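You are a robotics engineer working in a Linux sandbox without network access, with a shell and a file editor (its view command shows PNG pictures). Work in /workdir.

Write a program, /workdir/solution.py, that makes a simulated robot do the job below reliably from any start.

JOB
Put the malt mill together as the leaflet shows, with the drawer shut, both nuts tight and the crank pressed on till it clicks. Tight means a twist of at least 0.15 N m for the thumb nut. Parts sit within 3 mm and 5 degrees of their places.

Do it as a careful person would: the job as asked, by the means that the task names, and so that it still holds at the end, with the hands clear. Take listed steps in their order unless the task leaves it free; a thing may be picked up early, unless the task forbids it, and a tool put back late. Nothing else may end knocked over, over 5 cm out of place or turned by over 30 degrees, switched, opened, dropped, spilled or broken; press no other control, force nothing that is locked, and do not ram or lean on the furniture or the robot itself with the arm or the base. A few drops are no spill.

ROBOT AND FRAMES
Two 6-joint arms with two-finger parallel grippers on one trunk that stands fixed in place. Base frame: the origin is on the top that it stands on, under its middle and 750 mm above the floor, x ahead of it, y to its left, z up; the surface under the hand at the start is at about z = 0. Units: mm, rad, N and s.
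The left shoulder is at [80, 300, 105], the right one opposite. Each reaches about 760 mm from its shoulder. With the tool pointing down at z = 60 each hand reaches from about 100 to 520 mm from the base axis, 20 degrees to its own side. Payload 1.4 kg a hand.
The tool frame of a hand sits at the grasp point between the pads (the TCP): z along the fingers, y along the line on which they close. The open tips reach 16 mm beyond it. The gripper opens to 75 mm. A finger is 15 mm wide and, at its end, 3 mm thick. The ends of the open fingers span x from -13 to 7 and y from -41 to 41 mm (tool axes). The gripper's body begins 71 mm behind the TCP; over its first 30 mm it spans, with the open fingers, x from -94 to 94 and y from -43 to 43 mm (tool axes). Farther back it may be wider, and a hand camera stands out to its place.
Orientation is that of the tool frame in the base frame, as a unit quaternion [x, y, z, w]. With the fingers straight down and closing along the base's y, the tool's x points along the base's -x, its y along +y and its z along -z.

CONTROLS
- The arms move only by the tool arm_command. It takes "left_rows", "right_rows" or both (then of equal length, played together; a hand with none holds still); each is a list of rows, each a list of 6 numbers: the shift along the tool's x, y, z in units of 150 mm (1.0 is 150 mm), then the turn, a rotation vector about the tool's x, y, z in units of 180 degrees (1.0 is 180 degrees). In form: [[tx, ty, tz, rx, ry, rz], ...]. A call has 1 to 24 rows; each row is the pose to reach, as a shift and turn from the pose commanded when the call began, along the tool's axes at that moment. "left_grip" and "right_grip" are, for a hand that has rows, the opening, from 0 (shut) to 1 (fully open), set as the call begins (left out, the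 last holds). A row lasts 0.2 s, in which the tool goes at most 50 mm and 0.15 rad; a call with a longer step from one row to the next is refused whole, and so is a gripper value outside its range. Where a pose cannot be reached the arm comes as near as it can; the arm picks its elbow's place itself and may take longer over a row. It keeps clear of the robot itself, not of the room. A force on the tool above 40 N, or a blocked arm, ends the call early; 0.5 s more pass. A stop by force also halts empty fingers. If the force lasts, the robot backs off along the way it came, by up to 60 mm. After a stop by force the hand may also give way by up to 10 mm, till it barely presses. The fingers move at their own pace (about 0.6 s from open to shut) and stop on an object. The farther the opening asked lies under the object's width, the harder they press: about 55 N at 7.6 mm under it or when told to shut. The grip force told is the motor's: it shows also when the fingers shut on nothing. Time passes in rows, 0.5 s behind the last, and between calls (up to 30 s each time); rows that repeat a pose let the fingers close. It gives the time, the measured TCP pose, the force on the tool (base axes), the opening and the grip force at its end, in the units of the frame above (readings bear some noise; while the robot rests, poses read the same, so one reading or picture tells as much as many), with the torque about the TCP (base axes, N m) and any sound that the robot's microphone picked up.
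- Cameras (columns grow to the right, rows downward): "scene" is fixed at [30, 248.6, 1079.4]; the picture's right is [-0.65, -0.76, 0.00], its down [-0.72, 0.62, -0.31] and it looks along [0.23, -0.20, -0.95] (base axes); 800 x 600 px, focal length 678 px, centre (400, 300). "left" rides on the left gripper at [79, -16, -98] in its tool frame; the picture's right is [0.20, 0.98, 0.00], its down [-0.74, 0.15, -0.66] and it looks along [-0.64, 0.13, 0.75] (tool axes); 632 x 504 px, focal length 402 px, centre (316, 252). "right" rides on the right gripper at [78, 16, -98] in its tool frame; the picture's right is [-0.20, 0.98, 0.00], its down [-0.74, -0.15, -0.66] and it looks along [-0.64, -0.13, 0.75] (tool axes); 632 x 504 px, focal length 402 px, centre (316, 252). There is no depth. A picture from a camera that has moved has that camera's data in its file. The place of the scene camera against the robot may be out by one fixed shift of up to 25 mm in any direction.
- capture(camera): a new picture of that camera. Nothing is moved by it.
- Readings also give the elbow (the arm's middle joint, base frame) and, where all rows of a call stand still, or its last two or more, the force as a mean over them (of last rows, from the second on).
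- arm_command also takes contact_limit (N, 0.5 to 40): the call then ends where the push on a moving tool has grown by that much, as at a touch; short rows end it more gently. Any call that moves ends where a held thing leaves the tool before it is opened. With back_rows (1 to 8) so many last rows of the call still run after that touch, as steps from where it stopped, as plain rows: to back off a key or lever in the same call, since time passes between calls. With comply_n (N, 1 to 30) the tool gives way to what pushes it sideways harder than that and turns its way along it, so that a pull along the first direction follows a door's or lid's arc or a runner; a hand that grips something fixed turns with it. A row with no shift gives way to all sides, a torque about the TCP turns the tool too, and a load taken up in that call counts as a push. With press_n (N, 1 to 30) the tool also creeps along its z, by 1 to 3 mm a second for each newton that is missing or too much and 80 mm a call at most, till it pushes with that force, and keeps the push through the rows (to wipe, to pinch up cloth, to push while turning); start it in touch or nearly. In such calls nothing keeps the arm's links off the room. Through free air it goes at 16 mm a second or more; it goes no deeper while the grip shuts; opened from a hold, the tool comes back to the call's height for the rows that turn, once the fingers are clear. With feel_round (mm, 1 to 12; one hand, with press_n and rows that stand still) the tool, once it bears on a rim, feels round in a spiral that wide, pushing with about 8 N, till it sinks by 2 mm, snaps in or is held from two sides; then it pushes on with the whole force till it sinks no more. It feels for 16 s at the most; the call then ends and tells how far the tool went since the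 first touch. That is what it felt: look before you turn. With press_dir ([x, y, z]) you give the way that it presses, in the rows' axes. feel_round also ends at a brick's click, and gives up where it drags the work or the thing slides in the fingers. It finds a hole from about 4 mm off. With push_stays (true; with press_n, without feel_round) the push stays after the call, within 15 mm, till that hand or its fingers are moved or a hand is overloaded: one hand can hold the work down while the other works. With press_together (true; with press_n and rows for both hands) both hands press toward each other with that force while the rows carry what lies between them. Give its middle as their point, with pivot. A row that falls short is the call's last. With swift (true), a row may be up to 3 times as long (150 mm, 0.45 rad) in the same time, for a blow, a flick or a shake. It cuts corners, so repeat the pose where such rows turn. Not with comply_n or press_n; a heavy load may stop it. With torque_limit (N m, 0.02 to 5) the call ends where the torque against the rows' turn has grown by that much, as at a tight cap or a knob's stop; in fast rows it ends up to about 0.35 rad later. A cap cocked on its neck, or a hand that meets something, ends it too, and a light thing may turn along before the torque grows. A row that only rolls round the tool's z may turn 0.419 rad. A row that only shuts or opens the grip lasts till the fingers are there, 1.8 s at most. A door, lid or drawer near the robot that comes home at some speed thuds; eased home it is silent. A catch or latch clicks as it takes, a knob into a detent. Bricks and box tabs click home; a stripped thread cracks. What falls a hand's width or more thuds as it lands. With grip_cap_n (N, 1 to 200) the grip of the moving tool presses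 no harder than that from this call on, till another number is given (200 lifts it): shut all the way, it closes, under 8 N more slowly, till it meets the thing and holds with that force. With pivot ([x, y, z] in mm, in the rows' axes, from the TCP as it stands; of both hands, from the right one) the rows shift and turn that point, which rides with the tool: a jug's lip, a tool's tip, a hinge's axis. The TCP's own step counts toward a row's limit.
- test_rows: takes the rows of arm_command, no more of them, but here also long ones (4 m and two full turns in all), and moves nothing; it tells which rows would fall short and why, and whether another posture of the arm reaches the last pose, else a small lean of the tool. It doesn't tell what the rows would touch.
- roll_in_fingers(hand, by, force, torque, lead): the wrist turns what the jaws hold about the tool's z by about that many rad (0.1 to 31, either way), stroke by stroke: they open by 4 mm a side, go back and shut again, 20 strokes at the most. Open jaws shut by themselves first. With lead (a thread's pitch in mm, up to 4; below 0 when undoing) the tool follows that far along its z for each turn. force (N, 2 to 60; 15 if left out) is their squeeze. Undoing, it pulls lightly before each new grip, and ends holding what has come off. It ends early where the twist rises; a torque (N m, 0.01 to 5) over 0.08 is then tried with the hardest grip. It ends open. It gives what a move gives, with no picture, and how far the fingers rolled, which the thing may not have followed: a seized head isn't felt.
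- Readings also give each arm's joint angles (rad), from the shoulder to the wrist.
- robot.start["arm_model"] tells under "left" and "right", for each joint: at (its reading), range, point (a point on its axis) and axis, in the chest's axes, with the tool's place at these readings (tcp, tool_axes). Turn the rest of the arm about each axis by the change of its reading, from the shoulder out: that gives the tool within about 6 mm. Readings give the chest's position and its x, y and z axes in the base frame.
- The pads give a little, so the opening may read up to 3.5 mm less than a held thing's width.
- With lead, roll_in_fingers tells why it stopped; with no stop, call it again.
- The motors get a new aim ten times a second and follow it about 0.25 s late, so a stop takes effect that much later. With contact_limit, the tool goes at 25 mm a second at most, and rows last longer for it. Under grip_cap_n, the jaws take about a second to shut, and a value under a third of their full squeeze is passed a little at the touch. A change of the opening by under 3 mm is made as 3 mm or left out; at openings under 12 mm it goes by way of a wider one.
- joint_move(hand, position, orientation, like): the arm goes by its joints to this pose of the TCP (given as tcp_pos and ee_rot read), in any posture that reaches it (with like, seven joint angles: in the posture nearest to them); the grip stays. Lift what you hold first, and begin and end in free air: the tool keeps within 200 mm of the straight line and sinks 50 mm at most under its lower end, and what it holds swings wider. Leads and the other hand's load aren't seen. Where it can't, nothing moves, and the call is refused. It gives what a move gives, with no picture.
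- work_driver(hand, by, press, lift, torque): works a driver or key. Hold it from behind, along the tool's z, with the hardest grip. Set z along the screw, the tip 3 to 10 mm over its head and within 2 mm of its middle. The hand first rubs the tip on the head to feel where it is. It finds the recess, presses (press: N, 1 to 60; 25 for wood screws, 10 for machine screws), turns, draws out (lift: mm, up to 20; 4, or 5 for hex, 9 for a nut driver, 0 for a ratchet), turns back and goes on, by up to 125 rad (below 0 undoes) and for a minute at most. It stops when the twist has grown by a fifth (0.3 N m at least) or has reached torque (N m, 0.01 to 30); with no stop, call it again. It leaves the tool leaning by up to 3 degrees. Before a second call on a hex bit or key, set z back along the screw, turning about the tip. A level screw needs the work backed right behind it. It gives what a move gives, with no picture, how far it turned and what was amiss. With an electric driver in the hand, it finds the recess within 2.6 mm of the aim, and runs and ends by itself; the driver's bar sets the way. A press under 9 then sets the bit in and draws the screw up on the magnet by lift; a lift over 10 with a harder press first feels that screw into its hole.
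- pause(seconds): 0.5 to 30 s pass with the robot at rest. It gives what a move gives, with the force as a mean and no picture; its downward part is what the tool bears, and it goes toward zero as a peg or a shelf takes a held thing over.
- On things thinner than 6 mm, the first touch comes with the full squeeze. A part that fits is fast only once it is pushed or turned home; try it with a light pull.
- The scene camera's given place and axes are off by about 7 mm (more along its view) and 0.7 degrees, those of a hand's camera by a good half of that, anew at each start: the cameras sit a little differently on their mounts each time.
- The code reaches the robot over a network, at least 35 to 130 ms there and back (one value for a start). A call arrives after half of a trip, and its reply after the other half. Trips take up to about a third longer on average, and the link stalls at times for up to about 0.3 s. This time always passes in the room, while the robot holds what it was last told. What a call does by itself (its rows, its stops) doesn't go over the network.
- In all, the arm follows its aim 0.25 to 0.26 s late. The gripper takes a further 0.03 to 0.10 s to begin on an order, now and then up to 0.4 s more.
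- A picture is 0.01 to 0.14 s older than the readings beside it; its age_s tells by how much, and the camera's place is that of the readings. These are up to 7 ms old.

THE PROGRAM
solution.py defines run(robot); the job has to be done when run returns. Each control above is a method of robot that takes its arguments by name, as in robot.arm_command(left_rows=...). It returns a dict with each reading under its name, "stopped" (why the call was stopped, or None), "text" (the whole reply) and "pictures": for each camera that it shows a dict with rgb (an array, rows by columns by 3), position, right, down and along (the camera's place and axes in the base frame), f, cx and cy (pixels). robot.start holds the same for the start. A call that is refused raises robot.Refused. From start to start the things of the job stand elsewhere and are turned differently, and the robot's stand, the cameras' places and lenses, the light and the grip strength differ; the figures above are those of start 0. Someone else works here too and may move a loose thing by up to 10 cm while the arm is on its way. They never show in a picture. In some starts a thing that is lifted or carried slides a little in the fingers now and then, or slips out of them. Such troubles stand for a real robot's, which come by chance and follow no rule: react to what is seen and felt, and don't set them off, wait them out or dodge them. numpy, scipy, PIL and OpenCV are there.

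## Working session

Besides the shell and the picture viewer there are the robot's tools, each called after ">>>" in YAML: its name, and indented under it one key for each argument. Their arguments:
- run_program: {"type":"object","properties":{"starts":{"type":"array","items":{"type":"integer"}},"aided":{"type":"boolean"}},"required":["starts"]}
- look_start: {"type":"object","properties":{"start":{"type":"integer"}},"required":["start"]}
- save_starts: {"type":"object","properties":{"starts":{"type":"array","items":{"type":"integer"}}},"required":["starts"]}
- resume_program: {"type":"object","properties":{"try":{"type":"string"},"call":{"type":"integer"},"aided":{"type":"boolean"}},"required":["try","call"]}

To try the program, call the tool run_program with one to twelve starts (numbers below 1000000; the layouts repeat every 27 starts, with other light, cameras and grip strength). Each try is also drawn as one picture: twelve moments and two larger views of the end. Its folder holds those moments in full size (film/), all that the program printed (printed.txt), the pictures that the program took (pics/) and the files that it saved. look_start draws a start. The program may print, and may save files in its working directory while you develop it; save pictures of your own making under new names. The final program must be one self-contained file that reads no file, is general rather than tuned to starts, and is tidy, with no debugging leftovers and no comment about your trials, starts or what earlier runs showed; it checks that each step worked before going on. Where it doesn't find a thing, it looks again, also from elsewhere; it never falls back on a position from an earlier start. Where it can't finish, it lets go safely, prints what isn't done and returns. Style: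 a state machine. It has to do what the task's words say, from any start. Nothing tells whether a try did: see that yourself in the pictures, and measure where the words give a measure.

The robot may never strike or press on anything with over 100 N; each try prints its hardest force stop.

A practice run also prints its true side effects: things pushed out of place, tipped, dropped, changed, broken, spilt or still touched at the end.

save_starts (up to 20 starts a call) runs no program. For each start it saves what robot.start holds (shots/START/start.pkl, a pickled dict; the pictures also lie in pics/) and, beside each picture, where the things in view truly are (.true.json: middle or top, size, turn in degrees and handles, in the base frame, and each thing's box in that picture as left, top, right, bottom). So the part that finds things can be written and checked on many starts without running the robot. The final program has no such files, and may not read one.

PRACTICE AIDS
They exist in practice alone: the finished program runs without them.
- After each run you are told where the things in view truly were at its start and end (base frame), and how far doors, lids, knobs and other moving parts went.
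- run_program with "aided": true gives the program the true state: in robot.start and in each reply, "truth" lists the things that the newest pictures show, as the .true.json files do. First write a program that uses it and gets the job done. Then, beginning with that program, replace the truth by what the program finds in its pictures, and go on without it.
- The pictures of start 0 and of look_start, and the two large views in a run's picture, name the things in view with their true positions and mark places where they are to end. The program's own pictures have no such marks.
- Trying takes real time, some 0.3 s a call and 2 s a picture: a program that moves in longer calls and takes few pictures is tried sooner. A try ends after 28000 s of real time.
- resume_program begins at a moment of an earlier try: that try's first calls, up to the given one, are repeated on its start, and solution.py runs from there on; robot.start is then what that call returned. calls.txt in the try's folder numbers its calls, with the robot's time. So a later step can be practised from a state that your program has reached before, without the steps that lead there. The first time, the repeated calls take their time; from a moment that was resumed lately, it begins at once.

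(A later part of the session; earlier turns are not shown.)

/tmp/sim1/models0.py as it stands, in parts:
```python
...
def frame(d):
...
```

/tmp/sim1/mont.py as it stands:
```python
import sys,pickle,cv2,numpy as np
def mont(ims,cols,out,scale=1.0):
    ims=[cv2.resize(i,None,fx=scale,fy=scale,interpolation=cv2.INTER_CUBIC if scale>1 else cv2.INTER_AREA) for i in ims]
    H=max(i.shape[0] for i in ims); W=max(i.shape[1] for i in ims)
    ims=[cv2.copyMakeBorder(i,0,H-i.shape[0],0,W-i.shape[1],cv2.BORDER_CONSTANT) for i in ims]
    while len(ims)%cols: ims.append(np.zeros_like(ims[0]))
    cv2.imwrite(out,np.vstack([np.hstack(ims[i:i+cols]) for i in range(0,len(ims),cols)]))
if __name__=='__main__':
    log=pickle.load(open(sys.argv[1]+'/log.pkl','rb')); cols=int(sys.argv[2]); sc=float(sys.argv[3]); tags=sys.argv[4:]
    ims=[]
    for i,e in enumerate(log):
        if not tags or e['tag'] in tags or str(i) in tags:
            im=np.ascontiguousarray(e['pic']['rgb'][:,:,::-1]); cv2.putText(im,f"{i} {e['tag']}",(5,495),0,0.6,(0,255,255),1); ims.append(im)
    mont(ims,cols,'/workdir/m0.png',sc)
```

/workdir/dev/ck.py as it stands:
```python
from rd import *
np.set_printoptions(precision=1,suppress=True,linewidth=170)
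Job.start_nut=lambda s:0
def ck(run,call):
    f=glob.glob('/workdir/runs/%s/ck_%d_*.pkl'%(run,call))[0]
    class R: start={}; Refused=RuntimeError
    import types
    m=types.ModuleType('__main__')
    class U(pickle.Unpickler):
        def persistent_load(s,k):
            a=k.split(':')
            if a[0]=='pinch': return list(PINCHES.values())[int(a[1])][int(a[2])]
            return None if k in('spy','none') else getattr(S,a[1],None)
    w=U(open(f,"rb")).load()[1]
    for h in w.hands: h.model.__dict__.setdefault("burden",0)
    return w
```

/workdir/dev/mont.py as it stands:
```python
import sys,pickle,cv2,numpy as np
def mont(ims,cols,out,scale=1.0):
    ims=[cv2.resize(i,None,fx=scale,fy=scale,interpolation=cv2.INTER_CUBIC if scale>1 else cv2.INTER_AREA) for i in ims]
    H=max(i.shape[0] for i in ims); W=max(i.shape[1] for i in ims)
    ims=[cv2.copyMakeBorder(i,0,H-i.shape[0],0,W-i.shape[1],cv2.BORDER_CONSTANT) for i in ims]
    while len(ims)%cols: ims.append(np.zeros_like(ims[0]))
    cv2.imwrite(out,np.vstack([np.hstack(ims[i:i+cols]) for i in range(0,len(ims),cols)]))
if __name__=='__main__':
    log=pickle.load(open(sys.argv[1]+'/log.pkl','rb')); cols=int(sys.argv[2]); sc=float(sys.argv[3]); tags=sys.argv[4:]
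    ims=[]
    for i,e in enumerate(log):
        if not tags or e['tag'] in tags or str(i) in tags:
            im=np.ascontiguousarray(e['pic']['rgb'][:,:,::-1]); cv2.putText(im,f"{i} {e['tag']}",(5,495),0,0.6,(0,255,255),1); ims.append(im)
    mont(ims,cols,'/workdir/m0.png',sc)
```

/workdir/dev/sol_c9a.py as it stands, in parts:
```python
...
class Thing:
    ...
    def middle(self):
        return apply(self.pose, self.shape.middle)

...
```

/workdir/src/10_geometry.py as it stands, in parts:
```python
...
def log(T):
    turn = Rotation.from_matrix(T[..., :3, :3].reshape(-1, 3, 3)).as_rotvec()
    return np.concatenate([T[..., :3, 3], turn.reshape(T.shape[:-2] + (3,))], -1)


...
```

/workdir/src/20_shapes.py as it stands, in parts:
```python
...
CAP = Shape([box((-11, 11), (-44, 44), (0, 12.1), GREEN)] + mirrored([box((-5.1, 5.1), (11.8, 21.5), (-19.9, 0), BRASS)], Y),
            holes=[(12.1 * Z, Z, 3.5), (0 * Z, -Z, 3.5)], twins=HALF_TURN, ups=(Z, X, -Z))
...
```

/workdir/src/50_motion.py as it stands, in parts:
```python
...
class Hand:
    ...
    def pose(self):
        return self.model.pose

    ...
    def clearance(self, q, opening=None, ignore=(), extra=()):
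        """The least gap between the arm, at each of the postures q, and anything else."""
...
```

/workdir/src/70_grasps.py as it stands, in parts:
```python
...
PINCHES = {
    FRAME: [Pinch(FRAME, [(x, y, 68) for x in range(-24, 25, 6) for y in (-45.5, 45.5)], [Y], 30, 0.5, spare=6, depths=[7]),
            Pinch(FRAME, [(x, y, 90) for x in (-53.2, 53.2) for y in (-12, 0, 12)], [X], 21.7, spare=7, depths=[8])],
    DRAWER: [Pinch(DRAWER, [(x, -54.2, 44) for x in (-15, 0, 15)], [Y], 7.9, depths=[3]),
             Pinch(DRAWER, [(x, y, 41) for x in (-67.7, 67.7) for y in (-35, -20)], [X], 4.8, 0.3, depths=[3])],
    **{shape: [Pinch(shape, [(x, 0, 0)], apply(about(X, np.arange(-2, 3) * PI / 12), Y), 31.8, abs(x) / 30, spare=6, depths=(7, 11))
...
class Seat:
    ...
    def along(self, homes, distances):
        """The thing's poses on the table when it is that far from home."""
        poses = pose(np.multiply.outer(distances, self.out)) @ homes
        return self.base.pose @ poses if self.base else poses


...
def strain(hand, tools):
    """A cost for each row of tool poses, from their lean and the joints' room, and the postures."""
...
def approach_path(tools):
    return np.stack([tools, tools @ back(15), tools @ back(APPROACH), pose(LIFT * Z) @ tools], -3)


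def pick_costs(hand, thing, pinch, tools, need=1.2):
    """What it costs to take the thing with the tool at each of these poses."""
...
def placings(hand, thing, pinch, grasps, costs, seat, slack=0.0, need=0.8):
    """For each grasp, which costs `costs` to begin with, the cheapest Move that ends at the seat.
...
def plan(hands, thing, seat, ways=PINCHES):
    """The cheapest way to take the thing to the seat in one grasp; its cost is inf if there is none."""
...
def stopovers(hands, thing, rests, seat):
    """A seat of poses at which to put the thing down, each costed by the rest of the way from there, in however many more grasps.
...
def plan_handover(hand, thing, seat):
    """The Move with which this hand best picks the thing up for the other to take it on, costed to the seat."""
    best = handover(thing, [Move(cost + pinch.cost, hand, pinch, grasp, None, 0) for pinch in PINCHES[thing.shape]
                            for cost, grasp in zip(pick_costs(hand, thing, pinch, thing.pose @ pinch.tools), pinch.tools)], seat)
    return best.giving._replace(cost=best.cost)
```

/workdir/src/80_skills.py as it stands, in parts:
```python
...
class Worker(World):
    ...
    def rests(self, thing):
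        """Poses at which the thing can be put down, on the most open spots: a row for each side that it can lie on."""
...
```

```bash
cd /workdir; cat src/90_job.py
```

```text
# ------------------------------------------------------------------------------------------ job

DRAWER_HOME, CRANK_HOME = pose((0, -9.7, 7.9)), pose((91.8, -SLOT_Y, AXLE_Z))
SWUNG = spread(1.5, np.array([10, 1.5, 1.5]) * DEG)      # the doubt about a crank that has been let go
ROLLS = about(X, np.arange(-2, 3) * PI / 12)
TURNS = np.arange(-12, 12) * PI / 12


class Task:
    """One step of the leaflet: any one of the `parts` goes into the seat, by the skill `feed`, and is then made fast.

    It counts as seated `within` so many mm and degrees.
    """

    def __init__(self, label, parts, seat, feed, fasten=None, within=(2.8, 4.5)):
        self.label, self.parts, self.seat, self.feed, self.fasten, self.within = label, parts, seat, feed, fasten, within
        self.part, self.fed, self.fast, self.done, self.effort = None, False, False, False, 0

    def misfit(self):
        """The nearest of the seat's poses, and how far the part is from it in mm and rad, leaving out turns that do not matter."""
        local, homes = inv(self.seat.base.pose) @ self.part.pose, self.seat.poses
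        axes = [X] if self.part.shape is CRANK else [X, Y, Z] if self.part.shape.spin is None else [self.part.shape.spin]
        home = homes[gap(homes, local)[1].argmin()]
        return home, norm((local - home)[:3, 3]), max(norm((local - home)[:3, :3] @ axis) for axis in axes)


class Job(Worker):
    """The state machine: each state is a method that returns the next one."""
    PATIENCE = 90     # the effort spent on one task: a state counts 1, a setback other than a slip 8

    def __init__(self, robot):
        super().__init__(robot)
        self.tasks = self.list_tasks()
        self.task, self.move, self.stand, self.stood_for = self.tasks[0], None, None, None
        self.misses = 0      # how often the present grasp has been tried at the seat
        self.swings = 0      # how often the crank's handle has been pushed
        self.state = self.look_round

    def list_tasks(self):
        frame, (drive, short) = self.frame, self.rollers
        return [
            Task("the drawer", [self.drawer],
                 Seat(frame, DRAWER_HOME, -122 * Y, [45, 55, 65], detours=inv(DRAWER_HOME) @ drawer_at_mouth(*DRAWER_ENTRY[0])),
                 self.enter_drawer, self.shut_drawer, (2.4, 4.5)),
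            *(Task("the " + roller.name, [roller], Seat(frame, pose((0, y, AXLE_Z)) @ turns[:, None] @ ROLLS, 46 * Z, [0, 6, 11, 15, 18, 21]),
                   self.insert, within=(6, 8))      # a roller that is not home hangs far higher
              for roller, y, turns in ((drive, -SLOT_Y, HALF_TURN[:1]), (short, SLOT_Y, HALF_TURN))),
            *(Task("a bearing cap", self.caps, Seat(frame, pose((x, 0, CHEEK_TOP)) @ HALF_TURN, 26 * Z, [0, 3, 6, 9]), self.insert)
              for x in (-STUD_X, STUD_X)),
            *(Task("a thumb nut", self.nuts, Seat(frame, pose((x, 0, 152.2)) @ about(Z, TURNS), 14 * Z, [4.5], detours=about(Z, -SWEEP), lean=50 * DEG),
                   self.start_nut, self.screw, (2, 8)) for x in (-STUD_X, STUD_X)),
            Task("the crank", [self.crank], Seat(drive, pose(92.3 * X) @ about(X, TURNS), 20 * X, [3], np.abs(TURNS)), self.press_on),
            Task("the hopper", [self.hopper], Seat(frame, pose(LEDGE_Z * Z) @ HALF_TURN, 82 * Z, [0, 4]), self.insert),
            Task("the lid", [self.lid], Seat(self.hopper, pose(143 * Z) @ QUARTER_TURNS, 19 * Z, [0, 2]), self.insert)]

    def run(self):
        while self.state:
            if TRACE: dev_state(self)
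            self.task.effort += 1
            try:
                self.state = self.state()
            except Exception as setback:
                if TRACE and not isinstance(setback, Setback): __import__('traceback').print_exc(file=sys.stdout)
                print(f"{self.task.label}: {setback}")
                self.task.effort += 0 if isinstance(setback, Slip) else 8
                self.state = self.choose
            if self.task.effort > self.PATIENCE and self.state in (self.choose, self.fasten) and not self.task.done:
                self.state = self.give_up

    @property
    def holder(self):
        return next((hand for hand in self.hands if hand.load), None)

    # ---- states

    def look_round(self):
        self.survey()
        return self.choose

    def choose(self):
        """Works out, from what is known, what is to be done next."""
        if not self.explored:
            return self.look_round
        task = next((task for task in self.tasks if not task.done), None)
        if not task:
            return self.finish if self.task is self.tasks[0] else self.check_drawer
        self.task = task
        if not self.frame.known:
            self.relocate(self.frame)
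        if self.holder:
            return self.carry
        if task.fed:
            return self.check
        task.parts = [part for part in task.parts if part not in self.fitted]
        for part in task.parts:
            if not part.known:
                self.relocate(part)
        if task in self.tasks[:2] and self.stood_for is not task:
            return self.stand_frame
        return self.fetch

    def stand_frame(self):
        """Slides the frame to where the drawer can be put in, and then to where the rest of the work is within reach."""
        slides = Slides(self.obstacles(self.mill), self.frame.pose)
        if self.stand is None:
            work = self.work_stand(slides)
            self.stand = slides.stands[self.drawer_stand(slides, work) if self.task is self.tasks[0] else work]
            if TRACE: print('   stand', self.stand[:2, 3], log(self.stand)[5] / DEG, 'from', self.frame.pose[:2, 3], log(self.frame.pose)[5] / DEG)
        far, turn = gap(self.frame.pose, self.stand)
        path = slides.path(slides.nearest(self.stand))
        move, count = self.best_haul(path) if far > 12 or turn > 7 * DEG else (NO_MOVE, 0)
        if TRACE and count: print('   haul', move.hand.name, '%.1f' % move.cost, move.grasp[:3, 3], lean(self.frame.pose @ move.grasp), count, len(path))
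        if count:
            self.drag(move, path[:count])
            return self.choose
        self.stand, self.stood_for = None, self.task
        return self.check_drawer if self.drawer in self.fitted else self.choose

    def fetch(self):
        """Picks up a part, with a grasp that takes it to its seat or else to a stopover."""
        task = self.task
        for thing in (*task.parts, task.seat.base):
            if thing.shape.spin is X:
                thing.relabel(about(X, np.arctan2(-thing.pose[2, 1], thing.pose[2, 2])))
        move, part = min(((plan(self.hands, part, task.seat), part) for part in task.parts), key=lambda option: option[0].cost)
        for thing in task.parts if move.cost > 2 * REGRASP_COST else []:
            option = cheapest([plan(self.hands, thing, stopovers(self.hands, thing, self.rests(thing), task.seat)),
                               *(plan_handover(hand, thing, task.seat) for hand in self.hands)])
            if option.cost < min(move.cost, NO_WAY):
                move, part = option, thing
        if not move.hand:
            self.miss(task.parts[task.effort % len(task.parts)])
        if TRACE: print('   fetch', part.name, '%.1f' % move.cost, move.hand.name, move.grasp[:3, 3], 'lean', lean(part.pose @ move.grasp), 'stopover' if move.cost > 6 else move.short)
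        task.part, self.misses = part, 0
        seated = part.rides_on(self.frame)
        self.pick(move, part)
        self.lift(move.hand, -task.seat.length * task.seat.way_in if seated else LIFT * Z)
        return self.carry

    def carry(self):
        """Takes what is held to its seat; if that cannot be done well, passes it to the other hand or puts it down to be taken anew."""
        hand, thing, seat = self.holder, self.holder.load, self.task.seat
        self.move = plan_held(hand, seat) if self.misses < 2 else NO_MOVE
        if self.move.cost > 2 * REGRASP_COST:
            rests = stopovers(self.hands, thing, self.rests(thing), seat)
            stopover = plan_held(hand, rests)
            passing = handover(thing, [Move(0, hand, hand.pinch, inv(thing.local), None, 0)] * (self.misses < 2), seat)
            if TRACE: print('   regrasp %.1f stopover %.1f passing %.1f' % (self.move.cost, stopover.cost, passing.cost), *([stopover.home[:3, 3], stopover.home[2, :3]] if stopover.hand else []))
            if passing.cost < min(stopover.cost, self.move.cost):
                self.misses += 1
                self.pass_over(passing)
                self.misses = 0
                return self.carry
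            if stopover.cost < self.move.cost:
                self.set_down(stopover, rests)
                return self.choose
        if np.isinf(self.move.cost):
            self.put_aside(hand)
            return self.choose
        self.misses += 1
        self.hover(self.move, seat)
        return self.feed

    def feed(self):
        task, move, seat, part = self.task, self.move, self.task.seat, self.task.part
        try:
            task.feed(move, seat)
        except Setback:
            if move.hand.load:
                move.hand.relax()
                left = (seat.along(move.home, seat.length) - part.pose)[:3, 3] @ seat.way_in
                self.lift(move.hand, left * seat.way_in)
            else:      # it may have stayed in its seat
                part.put(inv(self.frame.pose) @ seat.along(move.home, move.short), NUDGED, self.frame)
                task.fed, task.fast = True, not task.fasten and part is not self.crank
                move.hand.relax()
                move.hand.grip(move.pinch.loose)
                move.hand.withdraw(move.hand.pose, RETREAT)
            raise
        task.fed, task.fast = True, not task.fasten
        self.release(move.hand, self.frame, spread(0.7, DEG))
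        if task.fasten:
            self.look(move.hand.other, self.frame, part)
            return self.fasten
        if part is self.crank:
            part.put(CRANK_HOME, SWUNG, self.frame)
        else:
            part.put(move.home, spread(1.5, 1.5 * DEG), seat.base)
        return self.check

    def fasten(self):
        self.task.effort += 3
        self.task.fasten(self.task.part, self.task.misfit()[0])
        self.task.fast = True
        return self.check

    def check(self):
        """Measures the part on the mill, from as many places as it takes to be sure."""
        task, part, sights = self.task, self.task.part, []
        task.done, self.fitted = False, [thing for thing in self.fitted if thing is not part]
        for k, hand in enumerate(3 * sorted(self.hands, key=lambda hand: norm(hand.pose[:3, 3] - part.middle))):
            if k >= 2:
                self.park(hand.other)
            if part in (self.look(hand, self.frame, part) if k < 2 else self.observe(hand, [self.frame, part], part.middle, away_from=sights)):
                sights.append(unit(part.middle - hand.camera.pose[:3, 3]))
            home, far, turn = task.misfit()
            if k and sights and far < 0.7 * task.within[0] and turn < 0.7 * task.within[1] * DEG and np.trace(self.belief.cov(part.seen_from(self.frame)[1])[:3, :3]) < 1.5:
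                break
        if not sights:
            task.fed = False
            self.relocate(part)
        home, far, turn = task.misfit()
        if TRACE: print('   check', k, len(sights), log(inv(task.seat.base.pose @ home) @ part.pose) * np.repeat([1, 57.3], 3))
        if far < task.seat.length + 10:
            part.attach(self.frame)
        if far > task.within[0] or turn > task.within[1] * DEG or not task.fast:
            aside = norm(np.cross((task.seat.base.pose @ home - part.pose)[:3, 3], task.seat.way_in))
            task.fed = bool(task.fasten) and aside < 5 and far < 0.7 * task.seat.length and turn < 15 * DEG
            if task.fed:
                return self.fasten
            raise Setback(f"it sits {far:.0f} mm and {turn / DEG:.0f} degrees off")
        if part.shape.spin is X:
            part.put(home, spread(0.4, 0.3 * DEG), self.frame)
        task.fed = task.done = True
        self.fitted.append(part)
        return self.hang_crank if part is self.crank else self.choose

    def check_drawer(self):
        """The shut drawer may creep out when the frame is slid or jolted."""
        self.task = self.tasks[0]
        self.drawer.doubt(CREPT)
        return self.check

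    def hang_crank(self):
        """Friction ends the crank's swing early; a fingertip takes it on till it hangs plumb."""
        roll = log(self.crank.local)[3]
        if abs(roll) < 3 * DEG or self.swings >= 3:
            return self.choose
        self.swings += 1
        self.push(self.crank, CRANK_HOME, np.sign(roll) * Y)
        self.crank.doubt(SWUNG / 4)
        return self.check

    def give_up(self):
        """Puts down what is held and clears the hands."""
            if self.holder:
                self.put_aside(self.holder)
        return self.finish

    def finish(self):
        for hand in self.hands:
                self.park(hand)
        left = [task.label for task in self.tasks if not task.done]
        print("Not done: " + ", ".join(left) + "." if left else "The mill is put together.")

    # ---- where the frame is to stand

    def work_stand(self, slides):
        """The arm beside the rollers works best with the frame's length across its reach and the crank's end ahead."""
        side = np.sign(self.rollers[0].pose[1, 3]) if self.rollers[0].known else -1
        out = slides.stands[:, :2, 3] - LINK_ENDS[0, :2] * (1, side)
        askew = np.arccos(np.clip((unit(out) * (slides.stands @ about(Z, -side * 80 * DEG))[:, :2, 0]).sum(1), -1, 1))
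        cramped = np.maximum(168 - norm(apply(slides.stands, np.outer([-STUD_X, STUD_X], X))).min(1), 0)      # a nut this near the trunk is hard to turn
        return np.argmin(((norm(out) - 320) / 60) ** 2 + (askew / (15 * DEG)) ** 2 + (15 / np.maximum(slides.room, 1)) ** 2
                         + (cramped / 14) ** 2 + slides.costs / 600)

    def drawer_stand(self, slides, work):
        """A stand, little off the way to the stand `work`, with room and reach for the drawer before its mouth."""
        room = np.minimum(slides.floor.room_round(slides.stands, (-75, 85), (-205, -60)), slides.room - 5)
        costs = np.where(room > 4, (slides.costs + slides.costs_from(work)) / 150 + 8 / np.maximum(room, 4), np.inf)
        best = np.inf, None
        for _ in range(50):
            k = costs.argmin()
            if costs[k] + 3.5 > best[0] or np.isinf(costs[k]):
                break
            with self.frame.supposed(slides.stands[k]):
                cost = costs[k] + min(plan(self.hands, self.drawer, self.task.seat).cost, 12)
                with self.drawer.supposed(self.task.seat.along(DRAWER_HOME, 55)):
                    cost += plan(self.hands, self.drawer, Seat(self.frame, DRAWER_HOME, -55 * Y), POKES).cost
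            best = min(best, (cost, k), key=lambda option: option[0])
            far, turn = gap(slides.stands[np.isfinite(costs)], slides.stands[k])
            costs[np.nonzero(np.isfinite(costs))[0][(far < 45) & (turn < 15 * DEG)]] = np.inf
        if best[1] is None:
            raise Setback("there is no room for it before the frame")
        return best[1]

    # ---- what some parts need beyond that

    def shut_drawer(self, drawer, home):
        self.push(drawer, home, -Y, beyond=8)


def run(robot):
    Job(robot).run()
```

```bash
cd /workdir; cat src/dev_hooks.py; cat dev/cs.py dev/t_h.py; ls runs/055_start103/*.pkl | grep ck_ | sed 's/.*ck_//' | sort -n | tr '\n' ' ' | cut -c1-900
```

```text
# ======================================================================= development only
import os, pickle, sys, time, glob
np.set_printoptions(precision=1, suppress=True, linewidth=190)
class Spy:
    """Counts calls, keeps truth and a light log."""
    def __init__(s, robot):
        s.robot, s.start, s.Refused, s.calls, s.log, s.last, s.now = robot, robot.start, robot.Refused, 0, [], robot.start, []
        s.note(robot.start)
    def note(s, r):
        if r.get('truth'): s.now = r['truth']
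    def __getattr__(s, name):
        if name.startswith('__') or name in ('robot', 'now'): raise AttributeError(name)
        def call(**kw):
            r = getattr(s.robot, name)(**kw); s.calls += 1; s.note(r)
            if name not in ('test_rows', 'capture'):
                s.last = r
                extra = {a: b for a, b in r.items() if a not in s.start and not any(w in a for w in ('joints allow', 'mean force', 'stops so far', 'stopped in', 'truth'))}
                if r['stopped'] or extra: print('  !', s.calls, str(r['stopped'])[:150], str(extra)[:260])
            return r
        return call
def dev_names(w):
    return {**{id(t): ('thing', i) for i, t in enumerate(w.things)}, **{id(h.model): ('model', i) for i, h in enumerate(w.hands)}}
class DevPickler(pickle.Pickler):
    def persistent_id(s, o):
        if isinstance(o, Spy): return 'spy'
        if isinstance(o, type) and globals().get(o.__name__) is o and o.__module__ == World.__module__: return 'class:' + o.__name__
        if isinstance(o, Shape): return 'shape:' + next((k for k, v in globals().items() if v is o), '')
        if isinstance(o, Pinch): return next('pinch:%d:%d' % (i, j) for i, l in enumerate(PINCHES.values()) for j, p in enumerate(l) if p is o)
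        if isinstance(o, (View, Fit, Poke)): return 'none'
def dev_load(path, spy):
    for n in ('feed_nut', 'press_crank', 'start_nut'):
        if not hasattr(Job, n): setattr(Job, n, lambda s: 0)
    class U(pickle.Unpickler):
        def persistent_load(s, k):
            a = k.split(':')
            if a[0] == 'pinch': return list(PINCHES.values())[int(a[1])][int(a[2])]
            return spy if k == 'spy' else None if k == 'none' else globals().get(a[1])
    calls, w = U(open(path, 'rb')).load(); spy.calls = calls
    w.views = []; w.sounds = ''
    for t in w.things + [h.camera for h in w.hands]: t.__dict__.setdefault('last_pose', None); t.__dict__.setdefault('confirmed', False)
    for h in w.hands: h.model.__dict__.setdefault('burden', 0)
    for h in w.hands: h.__dict__.pop('lag', 0)
    return w
def checkpoint(w, label):
    r = w.robot.pause(seconds=0.5); [h.take_readings(r) for h in w.hands]
    DevPickler(open('ck_%d_%.2f.pkl' % (w.robot.calls, r['t']), 'wb')).dump((w.robot.calls, w))
    print('== CK', label, 'call', w.robot.calls, 't %.0f real %.0f' % (r['t'], time.time() - T0))
def dev_world(robot, kind):
    spy = Spy(robot)
    if robot.start['t'] < 1: return kind(spy), False
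    found = []
    for f in glob.glob('/workdir/runs/*/ck_*.pkl'):
        if abs(float(f.split('_')[-1][:-4]) - robot.start['t']) < 1.5:
            w = dev_load(f, spy); found.append((sum(norm(h.told_pose[:3, 3] - robot.start[h.name + '_tcp_pos']) for h in w.hands), -os.path.getmtime(f), f))
    f = min(found)[2]; w = dev_load(f, spy); [h.take_readings(robot.start) for h in w.hands]; print('resumed', f, round(min(found)[0], 1)); return w, True
T0 = time.time(); VERBOSE = False
def dev_draw(view, solids, name, scale=2):
    im = cv2.resize(np.ascontiguousarray(view.rgb[:, :, ::-1]), None, fx=scale, fy=scale, interpolation=cv2.INTER_CUBIC)
    for k, (sh, T) in enumerate(solids):
        I = sh.seen_edges(apply(inv(T), view.camera[:3, 3])); I = I[view.unhidden(apply(T, sh.edges[I]), view.blockers(solids[:k] + solids[k + 1:] + view.intruders))]
        for p in (view.lens.pixels(apply(inv(view.camera) @ T, sh.edges[I])) + .5) * scale: cv2.circle(im, (int(p[0]), int(p[1])), 1, (0, 0, 255), -1)
    cv2.imwrite(name, im)
def dev_trace(view, thing, fit):
    w = view.hand.world
    if not w.explored: return
    if not fit.good or fit.quality < .4 or norm(fit.off[:3]) > 2.5 or norm(fit.off[3:]) > 1.5 * DEG: print('    see', w.robot.calls, view.hand.name[0], thing.name, 'q %.2f a %d slack %.1f' % (fit.quality, fit.amount, fit.slack), fit.off * np.repeat([1, 57.3], 3), '' if fit.good else 'BAD')
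    dev_draw(view, w.solids(), 'v%03d.jpg' % w.robot.calls)
    pickle.dump(dict(rgb=view.rgb, camera=view.camera, tool=view.tool, f=view.lens.f, opening=view.opening, things={t.name: t.pose for t in w.things if t.known}), open('v%03d.pkl' % w.robot.calls, 'wb'))
TRACE = dev_trace
def tr(r, n): return [(t['centre'], t['yaw'], t['tilt']) for t in r.now if n in t['name']]
def err(t, home): return log(inv(home) @ t.local) * np.repeat([1, 57.3], 3)
def lean(T): return round(np.degrees(np.arccos(-T[2, 2])))
def dev_state(w):
    sys.stdout = LOG
    if w.state.__name__ in CK and not isinstance(w.robot.robot, FAKES): checkpoint(w, w.state.__name__ + ' ' + w.task.label)
CK = ('fetch', 'stand_frame', 'feed', 'fasten'); FAKES = ()
def run(robot):
    w, resumed = dev_world(robot, Job)
    if resumed: dev_renew(w)
    w.run()
def dev_renew(w):
    """New task table for an old checkpoint."""
    old, k, state, move, stood = w.tasks, w.tasks.index(w.task), w.state.__name__, w.move, w.stood_for and w.tasks.index(w.stood_for)
    w.tasks = w.list_tasks(); w.task = w.tasks[k]; w.stood_for = None if stood is None else w.tasks[stood]
    for a, b in zip(old, w.tasks): b.part, b.done, b.parts, b.fed, b.fast = a.part, a.done, a.parts, a.fed, getattr(a, 'fast', a.done)
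    w.mirages = [m for m in w.mirages if np.ndim(m[1]) == 2]; w.misses = 0; w.state = getattr(w, state); w.sounds = ''; w.fitted = [t.part for t in w.tasks if t.done]
def dev_truth(w, thing):
    if not DEEP: return ''
    w.robot.capture(camera='scene'); t = [t for t in w.robot.now if 'frame' in t['name']][0]
    return 'true %s %s %s est %s %.1f' % (t['centre'], t['yaw'], t['tilt'], thing.pose[:2, 3], log(thing.pose)[5] / DEG)
DEEP = False
def dev_found(w, thing, fits):
    thing.merits = [round(float(f.merit), 2) for f in fits[:3]]
    if not DEEP is None: print('   find', thing.name, thing.merits, *([apply(fits[0].pose, thing.shape.middle).round(), fits[0].pose[2, :3], round(fits[0].amount)] if fits else []))
def dev_travel(hand, goal):
    far, turn = gap(hand.pose, hand.model.tool(goal))
    if far > 10 or turn > 2.5 * DEG: print('    travel off', hand.world.robot.calls, hand.name, '%.0f mm %.1f' % (far, turn / DEG), (hand.model.q - goal) / DEG, goal / DEG)
class Log:
    def __init__(s): s.f, s.out = None, sys.stdout
    def write(s, t):
        s.f = s.f or open('log.txt', 'a'); s.f.write(t); s.f.flush()
        if t.startswith(('the ', 'a ', 'The', 'Not', 'Traceback')): s.out.write(t[:110] + '\n')
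    def flush(s): pass
LOG = Log()
# cases for the search benchmark: a calibrated world from a checkpoint plus pictures of the run
from ck import *
from mont import mont
def case(run,call,first,last):
    w=ck(run,call); w.robot=R0(None); w.robot.calls=0; V=[]
    for t in w.things+[h.camera for h in w.hands]: t.__dict__.setdefault('last_pose',None)
    for f in sorted(glob.glob('/workdir/runs/%s/pics/*.png'%run),key=lambda f:int(os.path.basename(f).split('_')[0])):
        b=os.path.basename(f); n=int(b.split('_')[0])
        if 'scene' in b or not first<=n<=last: continue
        h=w.hands['right' in b]; p=pic(f); V.append(S.View(h,p['rgb'],S.joints_for(h.side,S.told_camera(p)@inv(h.told_mount)),75)); V[-1].n=n
    return w,V
def show(V,p,half=30,cols=8,most=32):
    ims=[]
    for v in V:
        l=apply(inv(v.camera),np.array(p,float)); u=v.lens.pixels(l)
        if l[2]>30 and 0<u[0]<632 and 0<u[1]<504:
            h=half*v.lens.f/l[2]; im=cv2.warpAffine(np.ascontiguousarray(v.rgb[:,:,::-1]),np.array([[80/h,0,80-u[0]*80/h],[0,80/h,80-u[1]*80/h]]),(160,160),flags=cv2.INTER_CUBIC)
            cv2.putText(im,str(v.n),(3,15),0,.5,(0,255,255),1); ims.append(im)
    print(len(ims),'of',len(V)); mont(ims[:most],cols,'/workdir/m0.png',1)
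if __name__=='__main__':
    w,V=case('049_start12',595,1,54); print(w.nuts[0].pose[:3,3]); show(V,(146,-230,9))
    cv2.imwrite('/workdir/m1.png',cv2.imread('/workdir/m0.png'))
    w,V=case('049_start12',595,425,594); show(V,(146,-230,9),most=16); cv2.imwrite('/workdir/m0.png',np.vstack([cv2.imread('/workdir/m1.png'),cv2.imread('/workdir/m0.png')]))
from cs import *
def report(w,h,qs,op,th):
    c,r=h.balls(qs,op); H=np.array([th.shape.heights(apply(inv(th.pose),x)).min(1)-r for x in c]); nb=len(hand_balls(h.side,round(op)))
    k,b=np.unravel_index(H.argmin(),H.shape)
    print('  min %.1f at %d/%d'%(H.min(),k,len(qs)),'ball',hand_balls(h.side,round(op))[b] if b<nb else ARM_BALLS[b-nb],'at',c[k,b].round(), 'by step',H.min(1)[::max(1,len(qs)//20)].round().astype(int).tolist())
w=ck('055_start103',80); h=w.hands[0]
goal=np.array([-61.7,-11.1,124.4,55.4,53.3,-70.5])*DEG
h.opening=20.8
for q0 in (h.q,goal+np.array([82.7,10.2,-29,6.3,44.4,92.7])*DEG):
    h.q=q0; h.model.set_joints(q0); way=h.route(goal); print(len(way),h.pose[:3,3],[h.model.tool(q)[:3,3].round() for q in way])
    report(w,h,np.vstack([np.linspace(a,b,30) for a,b in itertools.pairwise([q0,*way])]),20.8,w.hopper)
w=ck('055_start93',85); h=w.hands[0]; print(h.q/DEG,h.pose[:3,3],h.opening); report(w,h,h.q[None],h.opening,w.hopper)
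m=plan(w.hands,w.drawer,w.tasks[0].seat); goal=h.model.solve(w.drawer.pose@m.grasp@back(50)); h.opening=24; way=h.route(goal); print(len(way),[h.model.tool(q)[:3,3].round() for q in way]); report(w,h,np.vstack([np.linspace(a,b,30) for a,b in itertools.pairwise([h.q,*way])]),24,w.hopper)
55_129.50.pkl 79_162.80.pkl 80_164.60.pkl 101_194.30.pkl 113_213.80.pkl 151_260.70.pkl 185_308.90.pkl 206_340.70.pkl 225_386.80.pkl 246_409.10.pkl 264_437.10.pkl 287_466.20.pkl 311_509.10.pkl 329_524.90.pkl 349_553.90.pkl 362_565.10.pkl 384_596.50.pkl 400_610.10.pkl 424_647.20.pkl 438_663.70.pkl 528_875.30.pkl 532_893.80.pkl 537_914.00.pkl 559_967.70.pkl 583_1022.00.pkl 608_1058.70.pkl 622_1075.40.pkl 706_1279.20.pkl 731_1311.80.pkl 808_1394.20.pkl 
```

```bash
cd /workdir; grep -n "state\|^[a-z]" runs/055_start103/log.txt | tail -40 | cut -c1-200; sed -n '/^ *80[0-9]\b/,/^ *83[0-9]\b/p' runs/055_start103/calls.txt | cut -c1-220 | head -50
```

```text
146:a thumb nut: the nut 2 has to be taken another way
148:a thumb nut: the nut 2 is not where it was
230:the hopper: the hopper is not where it was
232:the hopper: the right arm finds no free way
233:the hopper: the right arm finds no free way
236:the hopper: the right arm was held up on its way
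237:the hopper: the right arm finds no free way
238:the hopper: the right arm finds no free way
239:the hopper: the right arm finds no free way
240:the hopper: the right arm finds no free way
241:the hopper: the right arm finds no free way
242:the hopper: the right arm finds no free way
243:the hopper: the right arm finds no free way
800 1387.3 s arm_command
801 1388.5 s arm_command
802 1389.5 s arm_command
803 1390.2 s arm_command
804 1391.0 s arm_command
805 1392.5 s arm_command
806 1392.6 s capture
807 1393.0 s capture
808 1394.2 s pause
809 1396.1 s arm_command
810 1400.5 s arm_command
811 1400.6 s capture
812 1401.9 s arm_command
813 1403.2 s arm_command
814 1409.3 s arm_command
815 1409.3 s capture
816 1414.8 s arm_command
817 1416.2 s arm_command
818 1421.7 s arm_command
819 1421.8 s capture
820 1427.5 s arm_command
821 1432.0 s arm_command
822 1432.1 s capture
823 1436.3 s arm_command
824 1442.1 s arm_command
825 1444.4 s arm_command
826 1444.4 s capture
827 1461.0 s arm_command
828 1465.8 s arm_command
829 1493.3 s arm_command
830 1494.2 s arm_command
```

```bash
cd /workdir; sed -n '222,245p' runs/055_start103/log.txt | cut -c1-330; tail -12 runs/055_start103/calls.txt; cat src/10_geometry.py | sed -n '85,185p'; grep -n "ARM_BALLS\|FIXTURES" -A6 src/20_shapes.py | head -70
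```

```text
   check 1 1 [ 0.7 -0.8  0.1  5.9  0.4 -1. ]
== CK fetch the hopper call 808 t 1394 real 2094
   fetch hopper 1.9 left [  9.4  58.3 138.3] lean 53 0.0
    see 811 l hopper q 0.03 a 316 slack 3.0 [ 0.8  2.4 -1.4  0.1  0.2  0.1] BAD
    see 815 l hopper q 0.01 a 273 slack 3.0 [-0.2  0.1  0.2 -0.  -0.   0. ] BAD
    see 819 r hopper q 0.00 a 325 slack 3.4 [ 0.5 -0.1 -0.3  0.1  0.1 -0.1] BAD
    see 822 l hopper q 0.01 a 336 slack 3.0 [ 0.2 -0.3  0.5  0.  -0.  -0.1] BAD
    see 826 r hopper q 0.02 a 315 slack 3.5 [ 0.5 -2.7 -1.3 -0.3 -0.1 -0.1] BAD
the hopper: the hopper is not where it was
    sag 826 [ 0.2  2.  -4.   2.3  0.1 -0.1]
the hopper: the right arm finds no free way
the hopper: the right arm finds no free way
  ! 828 stopped in row 18 (right hand): the force on the tool passed its limit at 45 N (the readings are from after the stop); the commanded pose is now the m {}
    travel off 828 right 551 mm 129.5 [-160.    55.7  -29.  -197.6   -9.1   64.9] [-14.3 -25.8  83.1  71.6  90.    0. ]
the hopper: the right arm was held up on its way
the hopper: the right arm finds no free way
the hopper: the right arm finds no free way
the hopper: the right arm finds no free way
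the hopper: the right arm finds no free way
the hopper: the right arm finds no free way
the hopper: the right arm finds no free way
the hopper: the right arm finds no free way
  ! 829 None {'right hand out of reach, approached as far as the arm can': 'row 3 (row 3: joint 6 at its end (1 is at the shoulder); short by 12.0 mm and 0.035 rad)'}
    travel off 829 right 585 mm 133.1 [-151.7   54.2  -27.5 -186.5   -8.3   62.7] [-14.3 -25.8  83.1  71.6  90.    0. ]
820 1427.5 s arm_command
821 1432.0 s arm_command
822 1432.1 s capture
823 1436.3 s arm_command
824 1442.1 s arm_command
825 1444.4 s arm_command
826 1444.4 s capture
827 1461.0 s arm_command
828 1465.8 s arm_command
829 1493.3 s arm_command
830 1494.2 s arm_command
831 1495.0 s arm_command


def adjoint(T):
    """Carries a small change of pose from T's axes into those that T is given in."""
    R = T[:3, :3]
    return np.block([[R, np.cross(T[:3, 3], R.T).T], [np.zeros((3, 3)), R]])


def norm(v):
    return np.linalg.norm(v, axis=-1)


def unit(v):
    return v / np.maximum(norm(v), 1e-9)[..., None]


def gap(A, B):
    """The distance and the angle between two poses."""
    change = log(inv(A) @ B)
    return norm(change[..., :3]), norm(change[..., 3:])


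def between(A, B, shares):
    return A @ exp(np.multiply.outer(shares, log(inv(A) @ B)))


def levelled(T, axis=Z):
    """T, tipped the shortest way till its own `axis` points up."""
    up = T[:3, :3] @ axis
    tip = unit(np.cross(up, Z)) * np.arccos(np.clip(up[2], -1, 1))
    return pose(T[:3, 3], tip) @ pose(-T[:3, 3]) @ T


def spread(shift, turn):
    """A covariance of pose from standard deviations, each one number or one for every axis."""
    return np.diag(np.r_[np.ones(3) * shift, np.ones(3) * turn] ** 2)


# ----------------------------------------------------------------------------------- kinematics

SIDES = {"left": 1, "right": -1}
JOINT_LOW = np.array([-2.583, -1.536, 0.035, -1.536, 0.035, -2.059])
JOINT_HIGH = np.array([3.019, 2.059, 3.054, 1.536, 3.107, 2.059])
JOINT_ZERO = np.array([0, 0, 0, 0, PI / 2, 0])
LINK_ENDS = np.array([(60, 300, 105), (20, 0, 0), (0, 0, 264), (-60, 0, 245), (0, 0, 74), (0, 0, 0)])
LINK_WEIGHTS = [(1, (0, 0, 132), 13.7), (2, (-50, 0, 125), 9.8), (3, (-10, 0, 50), 4.4),
                (4, (0, 0, 10), 3.9), (5, (10, 0, 70), 6.9)]
JOINT_STIFFNESS = np.array([320, 380, 340, 20, 13, 10])
WRIST_TO_TOOL = pose((44, 0, 166.3))


def joint_axes(side):
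    return np.array([-side * Z, Y, Y, Y, -side * X, -side * Z])


def links(side, q):
    """The poses of an ideal arm's six links and, last, of its tool."""
    steps = pose(LINK_ENDS * (1, side, 1), (q - JOINT_ZERO)[..., None] * joint_axes(side))
    chain = list(itertools.accumulate(np.moveaxis(steps, -3, 0), np.matmul))
    return chain + [chain[-1] @ WRIST_TO_TOOL]


def joints_for(side, T):
    """The joint angles that put an ideal arm's tool at T; nan where it is too far."""
    wrist = (T @ inv(WRIST_TO_TOOL))[..., :3, 3] - LINK_ENDS[0] * (1, side, 1)
    yaw = np.arctan2(wrist[..., 1], wrist[..., 0])
    M = about(Z, -yaw) @ T
    pitch = (np.arctan2(M[..., 0, 2], M[..., 2, 2]) + 1) % (2 * PI) - 1
    out = norm(wrist[..., :2]) - LINK_ENDS[1, 0] - LINK_ENDS[4, 2] * np.sin(pitch)
    up = wrist[..., 2] - LINK_ENDS[4, 2] * np.cos(pitch)
    upper, fore = norm(LINK_ENDS[2]), norm(LINK_ENDS[3])
    with np.errstate(invalid="ignore"):
        bend = np.arccos((out ** 2 + up ** 2 - upper ** 2 - fore ** 2) / (2 * upper * fore))
    shoulder = np.arctan2(out, up) - np.arctan2(fore * np.sin(bend), upper + fore * np.cos(bend))
    elbow = bend + np.arctan2(-LINK_ENDS[3, 0], LINK_ENDS[3, 2])
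    return np.stack([-side * yaw, shoulder, elbow, pitch - shoulder - elbow,
                     PI / 2 + side * np.arcsin(np.clip(M[..., 1, 2], -1, 1)),
                     -side * np.arctan2(M[..., 1, 0], M[..., 1, 1])], -1)


def joint_room(q):
    """How far the tightest joint is from its end."""
    return np.nan_to_num(np.minimum(q - JOINT_LOW, JOINT_HIGH - q).min(-1), nan=-1)


def sprung(side, q, force, torque):
    """How far the soft joints must be aimed beyond q for the TCP to push with this force and torque (N m)."""
    chain = links(side, q)
    return np.stack([T[..., :3, :3] @ axis * (np.cross((chain[-1] - T)[..., :3, 3], force) / 1000 + torque)
                     for T, axis in zip(chain, joint_axes(side))], -2).sum(-1) / JOINT_STIFFNESS


def gravity_torques(side, q, burden):
    """What the arm's own weight, and `burden` N at the TCP, put on each joint, in N m."""
    chain, torques = links(side, q), np.zeros(np.shape(q))
    weight, moment = burden, burden * chain[-1][..., :3, 3]
    for k, middle, newtons in reversed(LINK_WEIGHTS):
        weight, moment = weight + newtons, moment + newtons * apply(chain[k], np.array(middle))
        lever, axis = moment - weight * chain[k][..., :3, 3], chain[k][..., :3, :3] @ joint_axes(side)[k]
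        torques[..., k] = (axis[..., 1] * lever[..., 0] - axis[..., 0] * lever[..., 1]) / 1000
    return torques
214:FIXTURES = Shape([rod("z", [(0, 55), (900, 55)], ROBOT)]
215-                 + mirrored([rod("z", [(0, 45), (130, 45)], ROBOT, (60, 300)), box((20, 100), (195, 405), (0, 22), ROBOT)], Y),
216-                 step=50)
217-
218-# A finger's sections in the tool's axes: z, back x, front x, inner and outer y beyond half the opening.
219-FINGER = np.array([(16, -5, 6, 0.1, 2.7), (2, -17.2, 6.3, 0, 4.9), (-10, -28, 6.3, 0.75, 7), (-28, -44, 6.3, 1.8, 14.1),
220-                   (-45, -61.5, 6.2, 3, 21.6), (-56, -94, 6.3, 3.6, 25.7), (-72, -94, 6.5, 5, 25.2)])
--
261:ARM_BALLS = ([(1, (0, 0, z), 42) for z in (60, 110, 160, 210, 264)] + [(2, (-60, 0, z), 38) for z in (45, 95, 145, 195, 245)]
262-             + [(3, (x, 0, 70), 36) for x in (-35, 0, 35)])
```

```bash
cd /workdir; grep -n "CK\|^[a-z]" runs/055_start93/log.txt | tail -42 | cut -c1-160; sed -n '218,262p' src/20_shapes.py; cat dev/ck.py
```

```text
18:== CK stand_frame the drawer call 56 t 136 real 225
33:== CK stand_frame the drawer call 84 t 176 real 280
34:== CK fetch the drawer call 85 t 178 real 283
39:== CK feed the drawer call 107 t 205 real 322
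44:the drawer: the drawer does not go in
47:== CK feed the drawer call 131 t 237 real 373
53:== CK fasten the drawer call 145 t 259 real 403
59:== CK stand_frame the drive roller call 177 t 302 real 446
71:== CK stand_frame the drive roller call 203 t 340 real 489
79:== CK fasten the drawer call 224 t 396 real 538
85:== CK fetch the drive roller call 243 t 422 real 564
90:== CK feed the drive roller call 266 t 455 real 604
93:== CK fetch the short roller call 285 t 473 real 625
98:== CK feed the short roller call 310 t 515 real 675
101:== CK fetch a bearing cap call 326 t 530 real 692
104:== CK feed a bearing cap call 352 t 571 real 737
107:== CK fetch a bearing cap call 366 t 584 real 753
108:a bearing cap: the cap 2 is not where it was
109:== CK fetch a bearing cap call 371 t 605 real 777
110:a bearing cap: the cap 2 is not where it was
113:== CK fetch a bearing cap call 379 t 633 real 806
114:a bearing cap: the cap 2 is not where it was
115:== CK fetch a bearing cap call 382 t 647 real 825
116:a bearing cap: the cap 2 is not where it was
124:== CK fetch a bearing cap call 436 t 774 real 941
125:a bearing cap: the cap 2 is not where it was
126:== CK fetch a bearing cap call 439 t 788 real 961
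127:a bearing cap: the cap 2 is not where it was
129:== CK fetch a bearing cap call 447 t 814 real 992
139:a bearing cap: the cap 2 is not where it was
149:== CK fetch a bearing cap call 533 t 1011 real 1186
151:a bearing cap: the cap 2 is not where it was
152:== CK fetch a bearing cap call 536 t 1026 real 1209
153:a bearing cap: the cap 2 is not where it was
164:a bearing cap: the cap 2 is not found
# A finger's sections in the tool's axes: z, back x, front x, inner and outer y beyond half the opening.
FINGER = np.array([(16, -5, 6, 0.1, 2.7), (2, -17.2, 6.3, 0, 4.9), (-10, -28, 6.3, 0.75, 7), (-28, -44, 6.3, 1.8, 14.1),
                   (-45, -61.5, 6.2, 3, 21.6), (-56, -94, 6.3, 3.6, 25.7), (-72, -94, 6.5, 5, 25.2)])
FULL_OPENING = 75


def finger_solids(opening, sections=FINGER):
    return mirrored([hull([(x, opening / 2 + y, row[0]) for row in pair for x in row[1:3] for y in row[3:]], ROBOT)
                     for pair in itertools.pairwise(sections)], Y)


def gripper_solids(opening):
    return finger_solids(opening) + [box((-94, 13), (-70, 70), (-90, -62), ROBOT)]


OPEN_FINGERS = Shape(finger_solids(FULL_OPENING, FINGER[:5]))


@functools.cache
def gripper(opening):
    return Shape(gripper_solids(opening), step=20)


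@functools.cache
def hand_balls(side, opening):
    """The gripper and its camera as balls (x, y, z, radius) in the tool's axes; the fingers come first."""
    balls = []
    for z in (16, 12, 8, 3, -3, -10, -18, -27, -36, -45, -56, -68):
        back, front, inner, outer = (np.interp(-z, -FINGER[:, 0], FINGER[:, k]) for k in range(1, 5))
        for x in np.linspace(back, front, int((front - back) / (5 if z > 0 else 12)) + 2):
            balls += [(x, s * (opening / 2 + y), z, 0) for s in (-1, 1) for y in (inner, outer)]
    balls += [(x, y, -84, 15) for x in (-82, -56, -30, -4) for y in (-39, -13, 13, 39)]
    balls += [(x, -16 * side, -110, r) for x, r in ((10, 12), (30, 12), (50, 12), (80, 22))]
    return np.array(balls + [(-44, 0, z, 33) for z in (-115, -140, -165)] + [(-78, 0, -105, 22)])


def roomy_balls(side, opening):
    """The same, but those far from the fingertips have some to spare."""
    balls = hand_balls(side, round(opening))
    return balls + np.outer(np.clip(-0.06 * balls[:, 2], 0, 5), (0, 0, 0, 1))


# The rest of an arm as (link, point on it, radius).
ARM_BALLS = ([(1, (0, 0, z), 42) for z in (60, 110, 160, 210, 264)] + [(2, (-60, 0, z), 38) for z in (45, 95, 145, 195, 245)]
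             + [(3, (x, 0, 70), 36) for x in (-35, 0, 35)])
from rd import *
np.set_printoptions(precision=1,suppress=True,linewidth=170)
Job.start_nut=lambda s:0
def ck(run,call):
    f=glob.glob('/workdir/runs/%s/ck_%d_*.pkl'%(run,call))[0]
    class R: start={}; Refused=RuntimeError
    import types
    m=types.ModuleType('__main__')
    class U(pickle.Unpickler):
        def persistent_load(s,k):
            a=k.split(':')
            if a[0]=='pinch': return list(PINCHES.values())[int(a[1])][int(a[2])]
            return None if k in('spy','none') else getattr(S,a[1],None)
    w=U(open(f,"rb")).load()[1]
    for h in w.hands: h.model.__dict__.setdefault("burden",0)
    return w
```

```bash
cd /workdir/dev; export OMP_NUM_THREADS=1 OPENBLAS_NUM_THREADS=1; cat > t_cap.py <<'E'
from cs import *
import time
w=ck('055_start93',366); th=[t for t in w.caps if t not in w.fitted][0]; seat=w.task.seat
print(th.name,th.pose[:3,3],th.pose[:3,:3].round(2).tolist(), 'yaw y-axis',np.degrees(np.arctan2(th.pose[1,1],th.pose[0,1])))
for t in w.things:
    if t.known: print('  ',t.name,t.middle.round())
for h in w.hands:
    for p in PINCHES[CAP]:
        tools=th.pose@p.tools
        c,q=S.strain(h,S.approach_path(tools)); r=np.isfinite(c)
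        pc=S.pick_costs(h,th,p,tools)
        room=h.clearance(q[r][:,:3].reshape(-1,6),p.wide,[th,h.other]).reshape(-1,3).min(1) if r.any() else np.array([-99])
        print(h.name,p.width,len(tools),'reach',r.sum(),'free',np.isfinite(pc).sum(),'best room %.1f'%room.max(),'cost',pc.min())
t=time.time(); print('direct',S.plan(w.hands,th,seat).cost,time.time()-t)
so=S.stopovers(w.hands,th,w.rests(th),seat); print('stop costs',so.costs.min(),(so.costs<50).sum(),S.plan(w.hands,th,so).cost,time.time()-t)
for h in w.hands: print('hand',h.name,S.plan_handover(h,th,seat).cost,time.time()-t)
E
timeout 500 python3 t_cap.py
```

```text
cap 2 [ 228.2 -506.2   11.7] [[-0.29, -0.96, -0.01], [-0.95, 0.29, -0.03], [0.03, -0.0, -1.0]] yaw y-axis 162.8465112066145
   frame [279. -45.  77.]
   leaflet [600. -78. 129.]
   drawer [265. -64.  36.]
   lid [381. 307.  36.]
   hopper [366. 152.  80.]
   roller board [ 307. -323.   20.]
   hopper board [293. 235.   8.]
   drive roller [288. -72. 107.]
   short roller [289. -32. 107.]
   crank [ 399. -393.   18.]
   cap 1 [236. -14. 129.]
   cap 2 [ 228. -506.   16.]
   nut 1 [ 296. -219.   15.]
   nut 2 [ 149. -230.    9.]
left 22 576 reach 0 free 0 best room -99.0 cost inf
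left 22 568 reach 0 free 0 best room -99.0 cost inf
left 12.1 148 reach 0 free 0 best room -99.0 cost inf
left 43 78 reach 0 free 0 best room -99.0 cost inf
right 22 576 reach 83 free 5 best room 2.0 cost 1.080576935626536
right 22 568 reach 98 free 5 best room 2.1 cost 1.0534435558924826
right 12.1 148 reach 3 free 0 best room -69.5 cost inf
right 43 78 reach 39 free 29 best room 18.4 cost 0.3997380595544545
direct inf 0.1351473331451416
stop costs 4.532203191379335 168 54.78163835017469 6.295308589935303
hand left inf 6.3080198764801025
hand right inf 9.362388372421265
```

```bash
cd /workdir/dev; export OMP_NUM_THREADS=1 OPENBLAS_NUM_THREADS=1; cat > t_cap2.py <<'E'
from cs import *
import time
w=ck('055_start93',366); th=[t for t in w.caps if t not in w.fitted][0]; seat=w.task.seat
print(seat.along(seat.poses,0)[:,:3,3], np.degrees(log(w.frame.pose)[5]))
for h in w.hands:
    for p in PINCHES[CAP]:
        m=S.placings(h,th,p,p.tools,np.full(len(p.tools),p.cost),seat,3); c=np.array([x.cost for x in m])
        print(h.name,p.width,np.isfinite(c).sum(),c.min(), [(x.grasp[:3,3].round().tolist(),x.grasp[:3,2].round(2).tolist()) for x in sorted(m,key=lambda x:x.cost)[:2] if np.isfinite(x.cost)])
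R=w.rests(th); print(R.shape, R[0,::24,:3,3].round().tolist(), CAP.ups)
so=S.stopovers(w.hands,th,R,seat); c=so.costs.reshape(len(R),-1,24); print(c.min(2).round(1))
h=w.hands[1]
for p in PINCHES[CAP]:
    pc=S.pick_costs(h,th,p,th.pose@p.tools); r=np.isfinite(pc)
    for g in p.tools[r][:6]: print(p.width,g[:3,3].round(),g[:3,2].round(2),g[:3,0].round(2))
E
timeout 500 python3 t_cap2.py
```

```text
[[322.1 -76.4 132.7]
 [322.1 -76.4 132.7]] -35.60790431732929
left 22 12 3.3715260202808364 [([0.0, 3.0, 15.0], [0.0, 0.71, -0.71]), ([0.0, -3.0, 15.0], [0.0, -0.71, -0.71])]
left 22 36 2.9794791298443837 [([0.0, -21.0, 15.0], [0.0, -0.71, -0.71]), ([0.0, 21.0, 15.0], [0.0, 0.71, -0.71])]
left 12.1 0 inf []
left 43 0 inf []
right 22 138 1.1140387703169785 [([0.0, -17.0, 18.0], [0.0, 0.38, -0.92]), ([0.0, 17.0, 18.0], [0.0, -0.38, -0.92])]
right 22 128 1.7357483211087525 [([0.0, -35.0, 18.0], [0.0, 0.38, -0.92]), ([0.0, 35.0, 18.0], [0.0, -0.38, -0.92])]
right 12.1 6 5.512816840753064 [([-3.0, 44.0, 6.0], [0.26, -0.97, 0.0]), ([3.0, -44.0, 6.0], [-0.26, 0.97, 0.0])]
right 43 0 inf []
(3, 168, 4, 4) [[220.0, 460.0, 20.0], [200.0, 150.0, 28.0], [210.0, 340.0, 28.0], [140.0, 50.0, 20.0], [390.0, 460.0, 20.0], [140.0, -130.0, 20.0], [420.0, -160.0, 20.0]] [[ 0.  0.  1.]
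 [ 1.  0.  0.]
 [-0. -0. -1.]]
[[ 6.9  4.9  6.   4.5  7.   4.6  4.6]
 [53.  53.  53.  53.  53.  53.  53. ]
 [53.  53.  53.  53.  53.  53.  53. ]]
22 [  0. -10.  -7.] [ 0.  -0.1  1. ] [0.  1.  0.1]
22 [  0. -12.  -7.] [ 0. -0.  1.] [0. 1. 0.]
22 [  0. -14.  -7.] [0.  0.1 1. ] [ 0.   1.  -0.1]
22 [ 0. 12. -7.] [ 0. -0.  1.] [0. 1. 0.]
22 [ 0. 10. -7.] [0.  0.1 1. ] [ 0.   1.  -0.1]
22 [  0. -28.  -7.] [ 0.  -0.1  1. ] [0.  1.  0.1]
22 [  0. -30.  -7.] [ 0. -0.  1.] [0. 1. 0.]
22 [  0. -32.  -7.] [0.  0.1 1. ] [ 0.   1.  -0.1]
22 [ 0. 30. -7.] [ 0. -0.  1.] [0. 1. 0.]
22 [ 0. 28. -7.] [0.  0.1 1. ] [ 0.   1.  -0.1]
43 [  0.   0. -20.] [-0.  0.  1.] [1. 0. 0.]
43 [ -1.   0. -20.] [0.1 0.  1. ] [ 1.   0.  -0.1]
43 [ -2.   0. -20.] [0.3 0.  1. ] [ 1.   0.  -0.3]
43 [ -3.   0. -19.] [0.4 0.  0.9] [ 0.9  0.  -0.4]
43 [ -5.   0. -19.] [0.5 0.  0.9] [ 0.9  0.  -0.5]
43 [  0.   0. -23.] [-0.  0.  1.] [1. 0. 0.]
```

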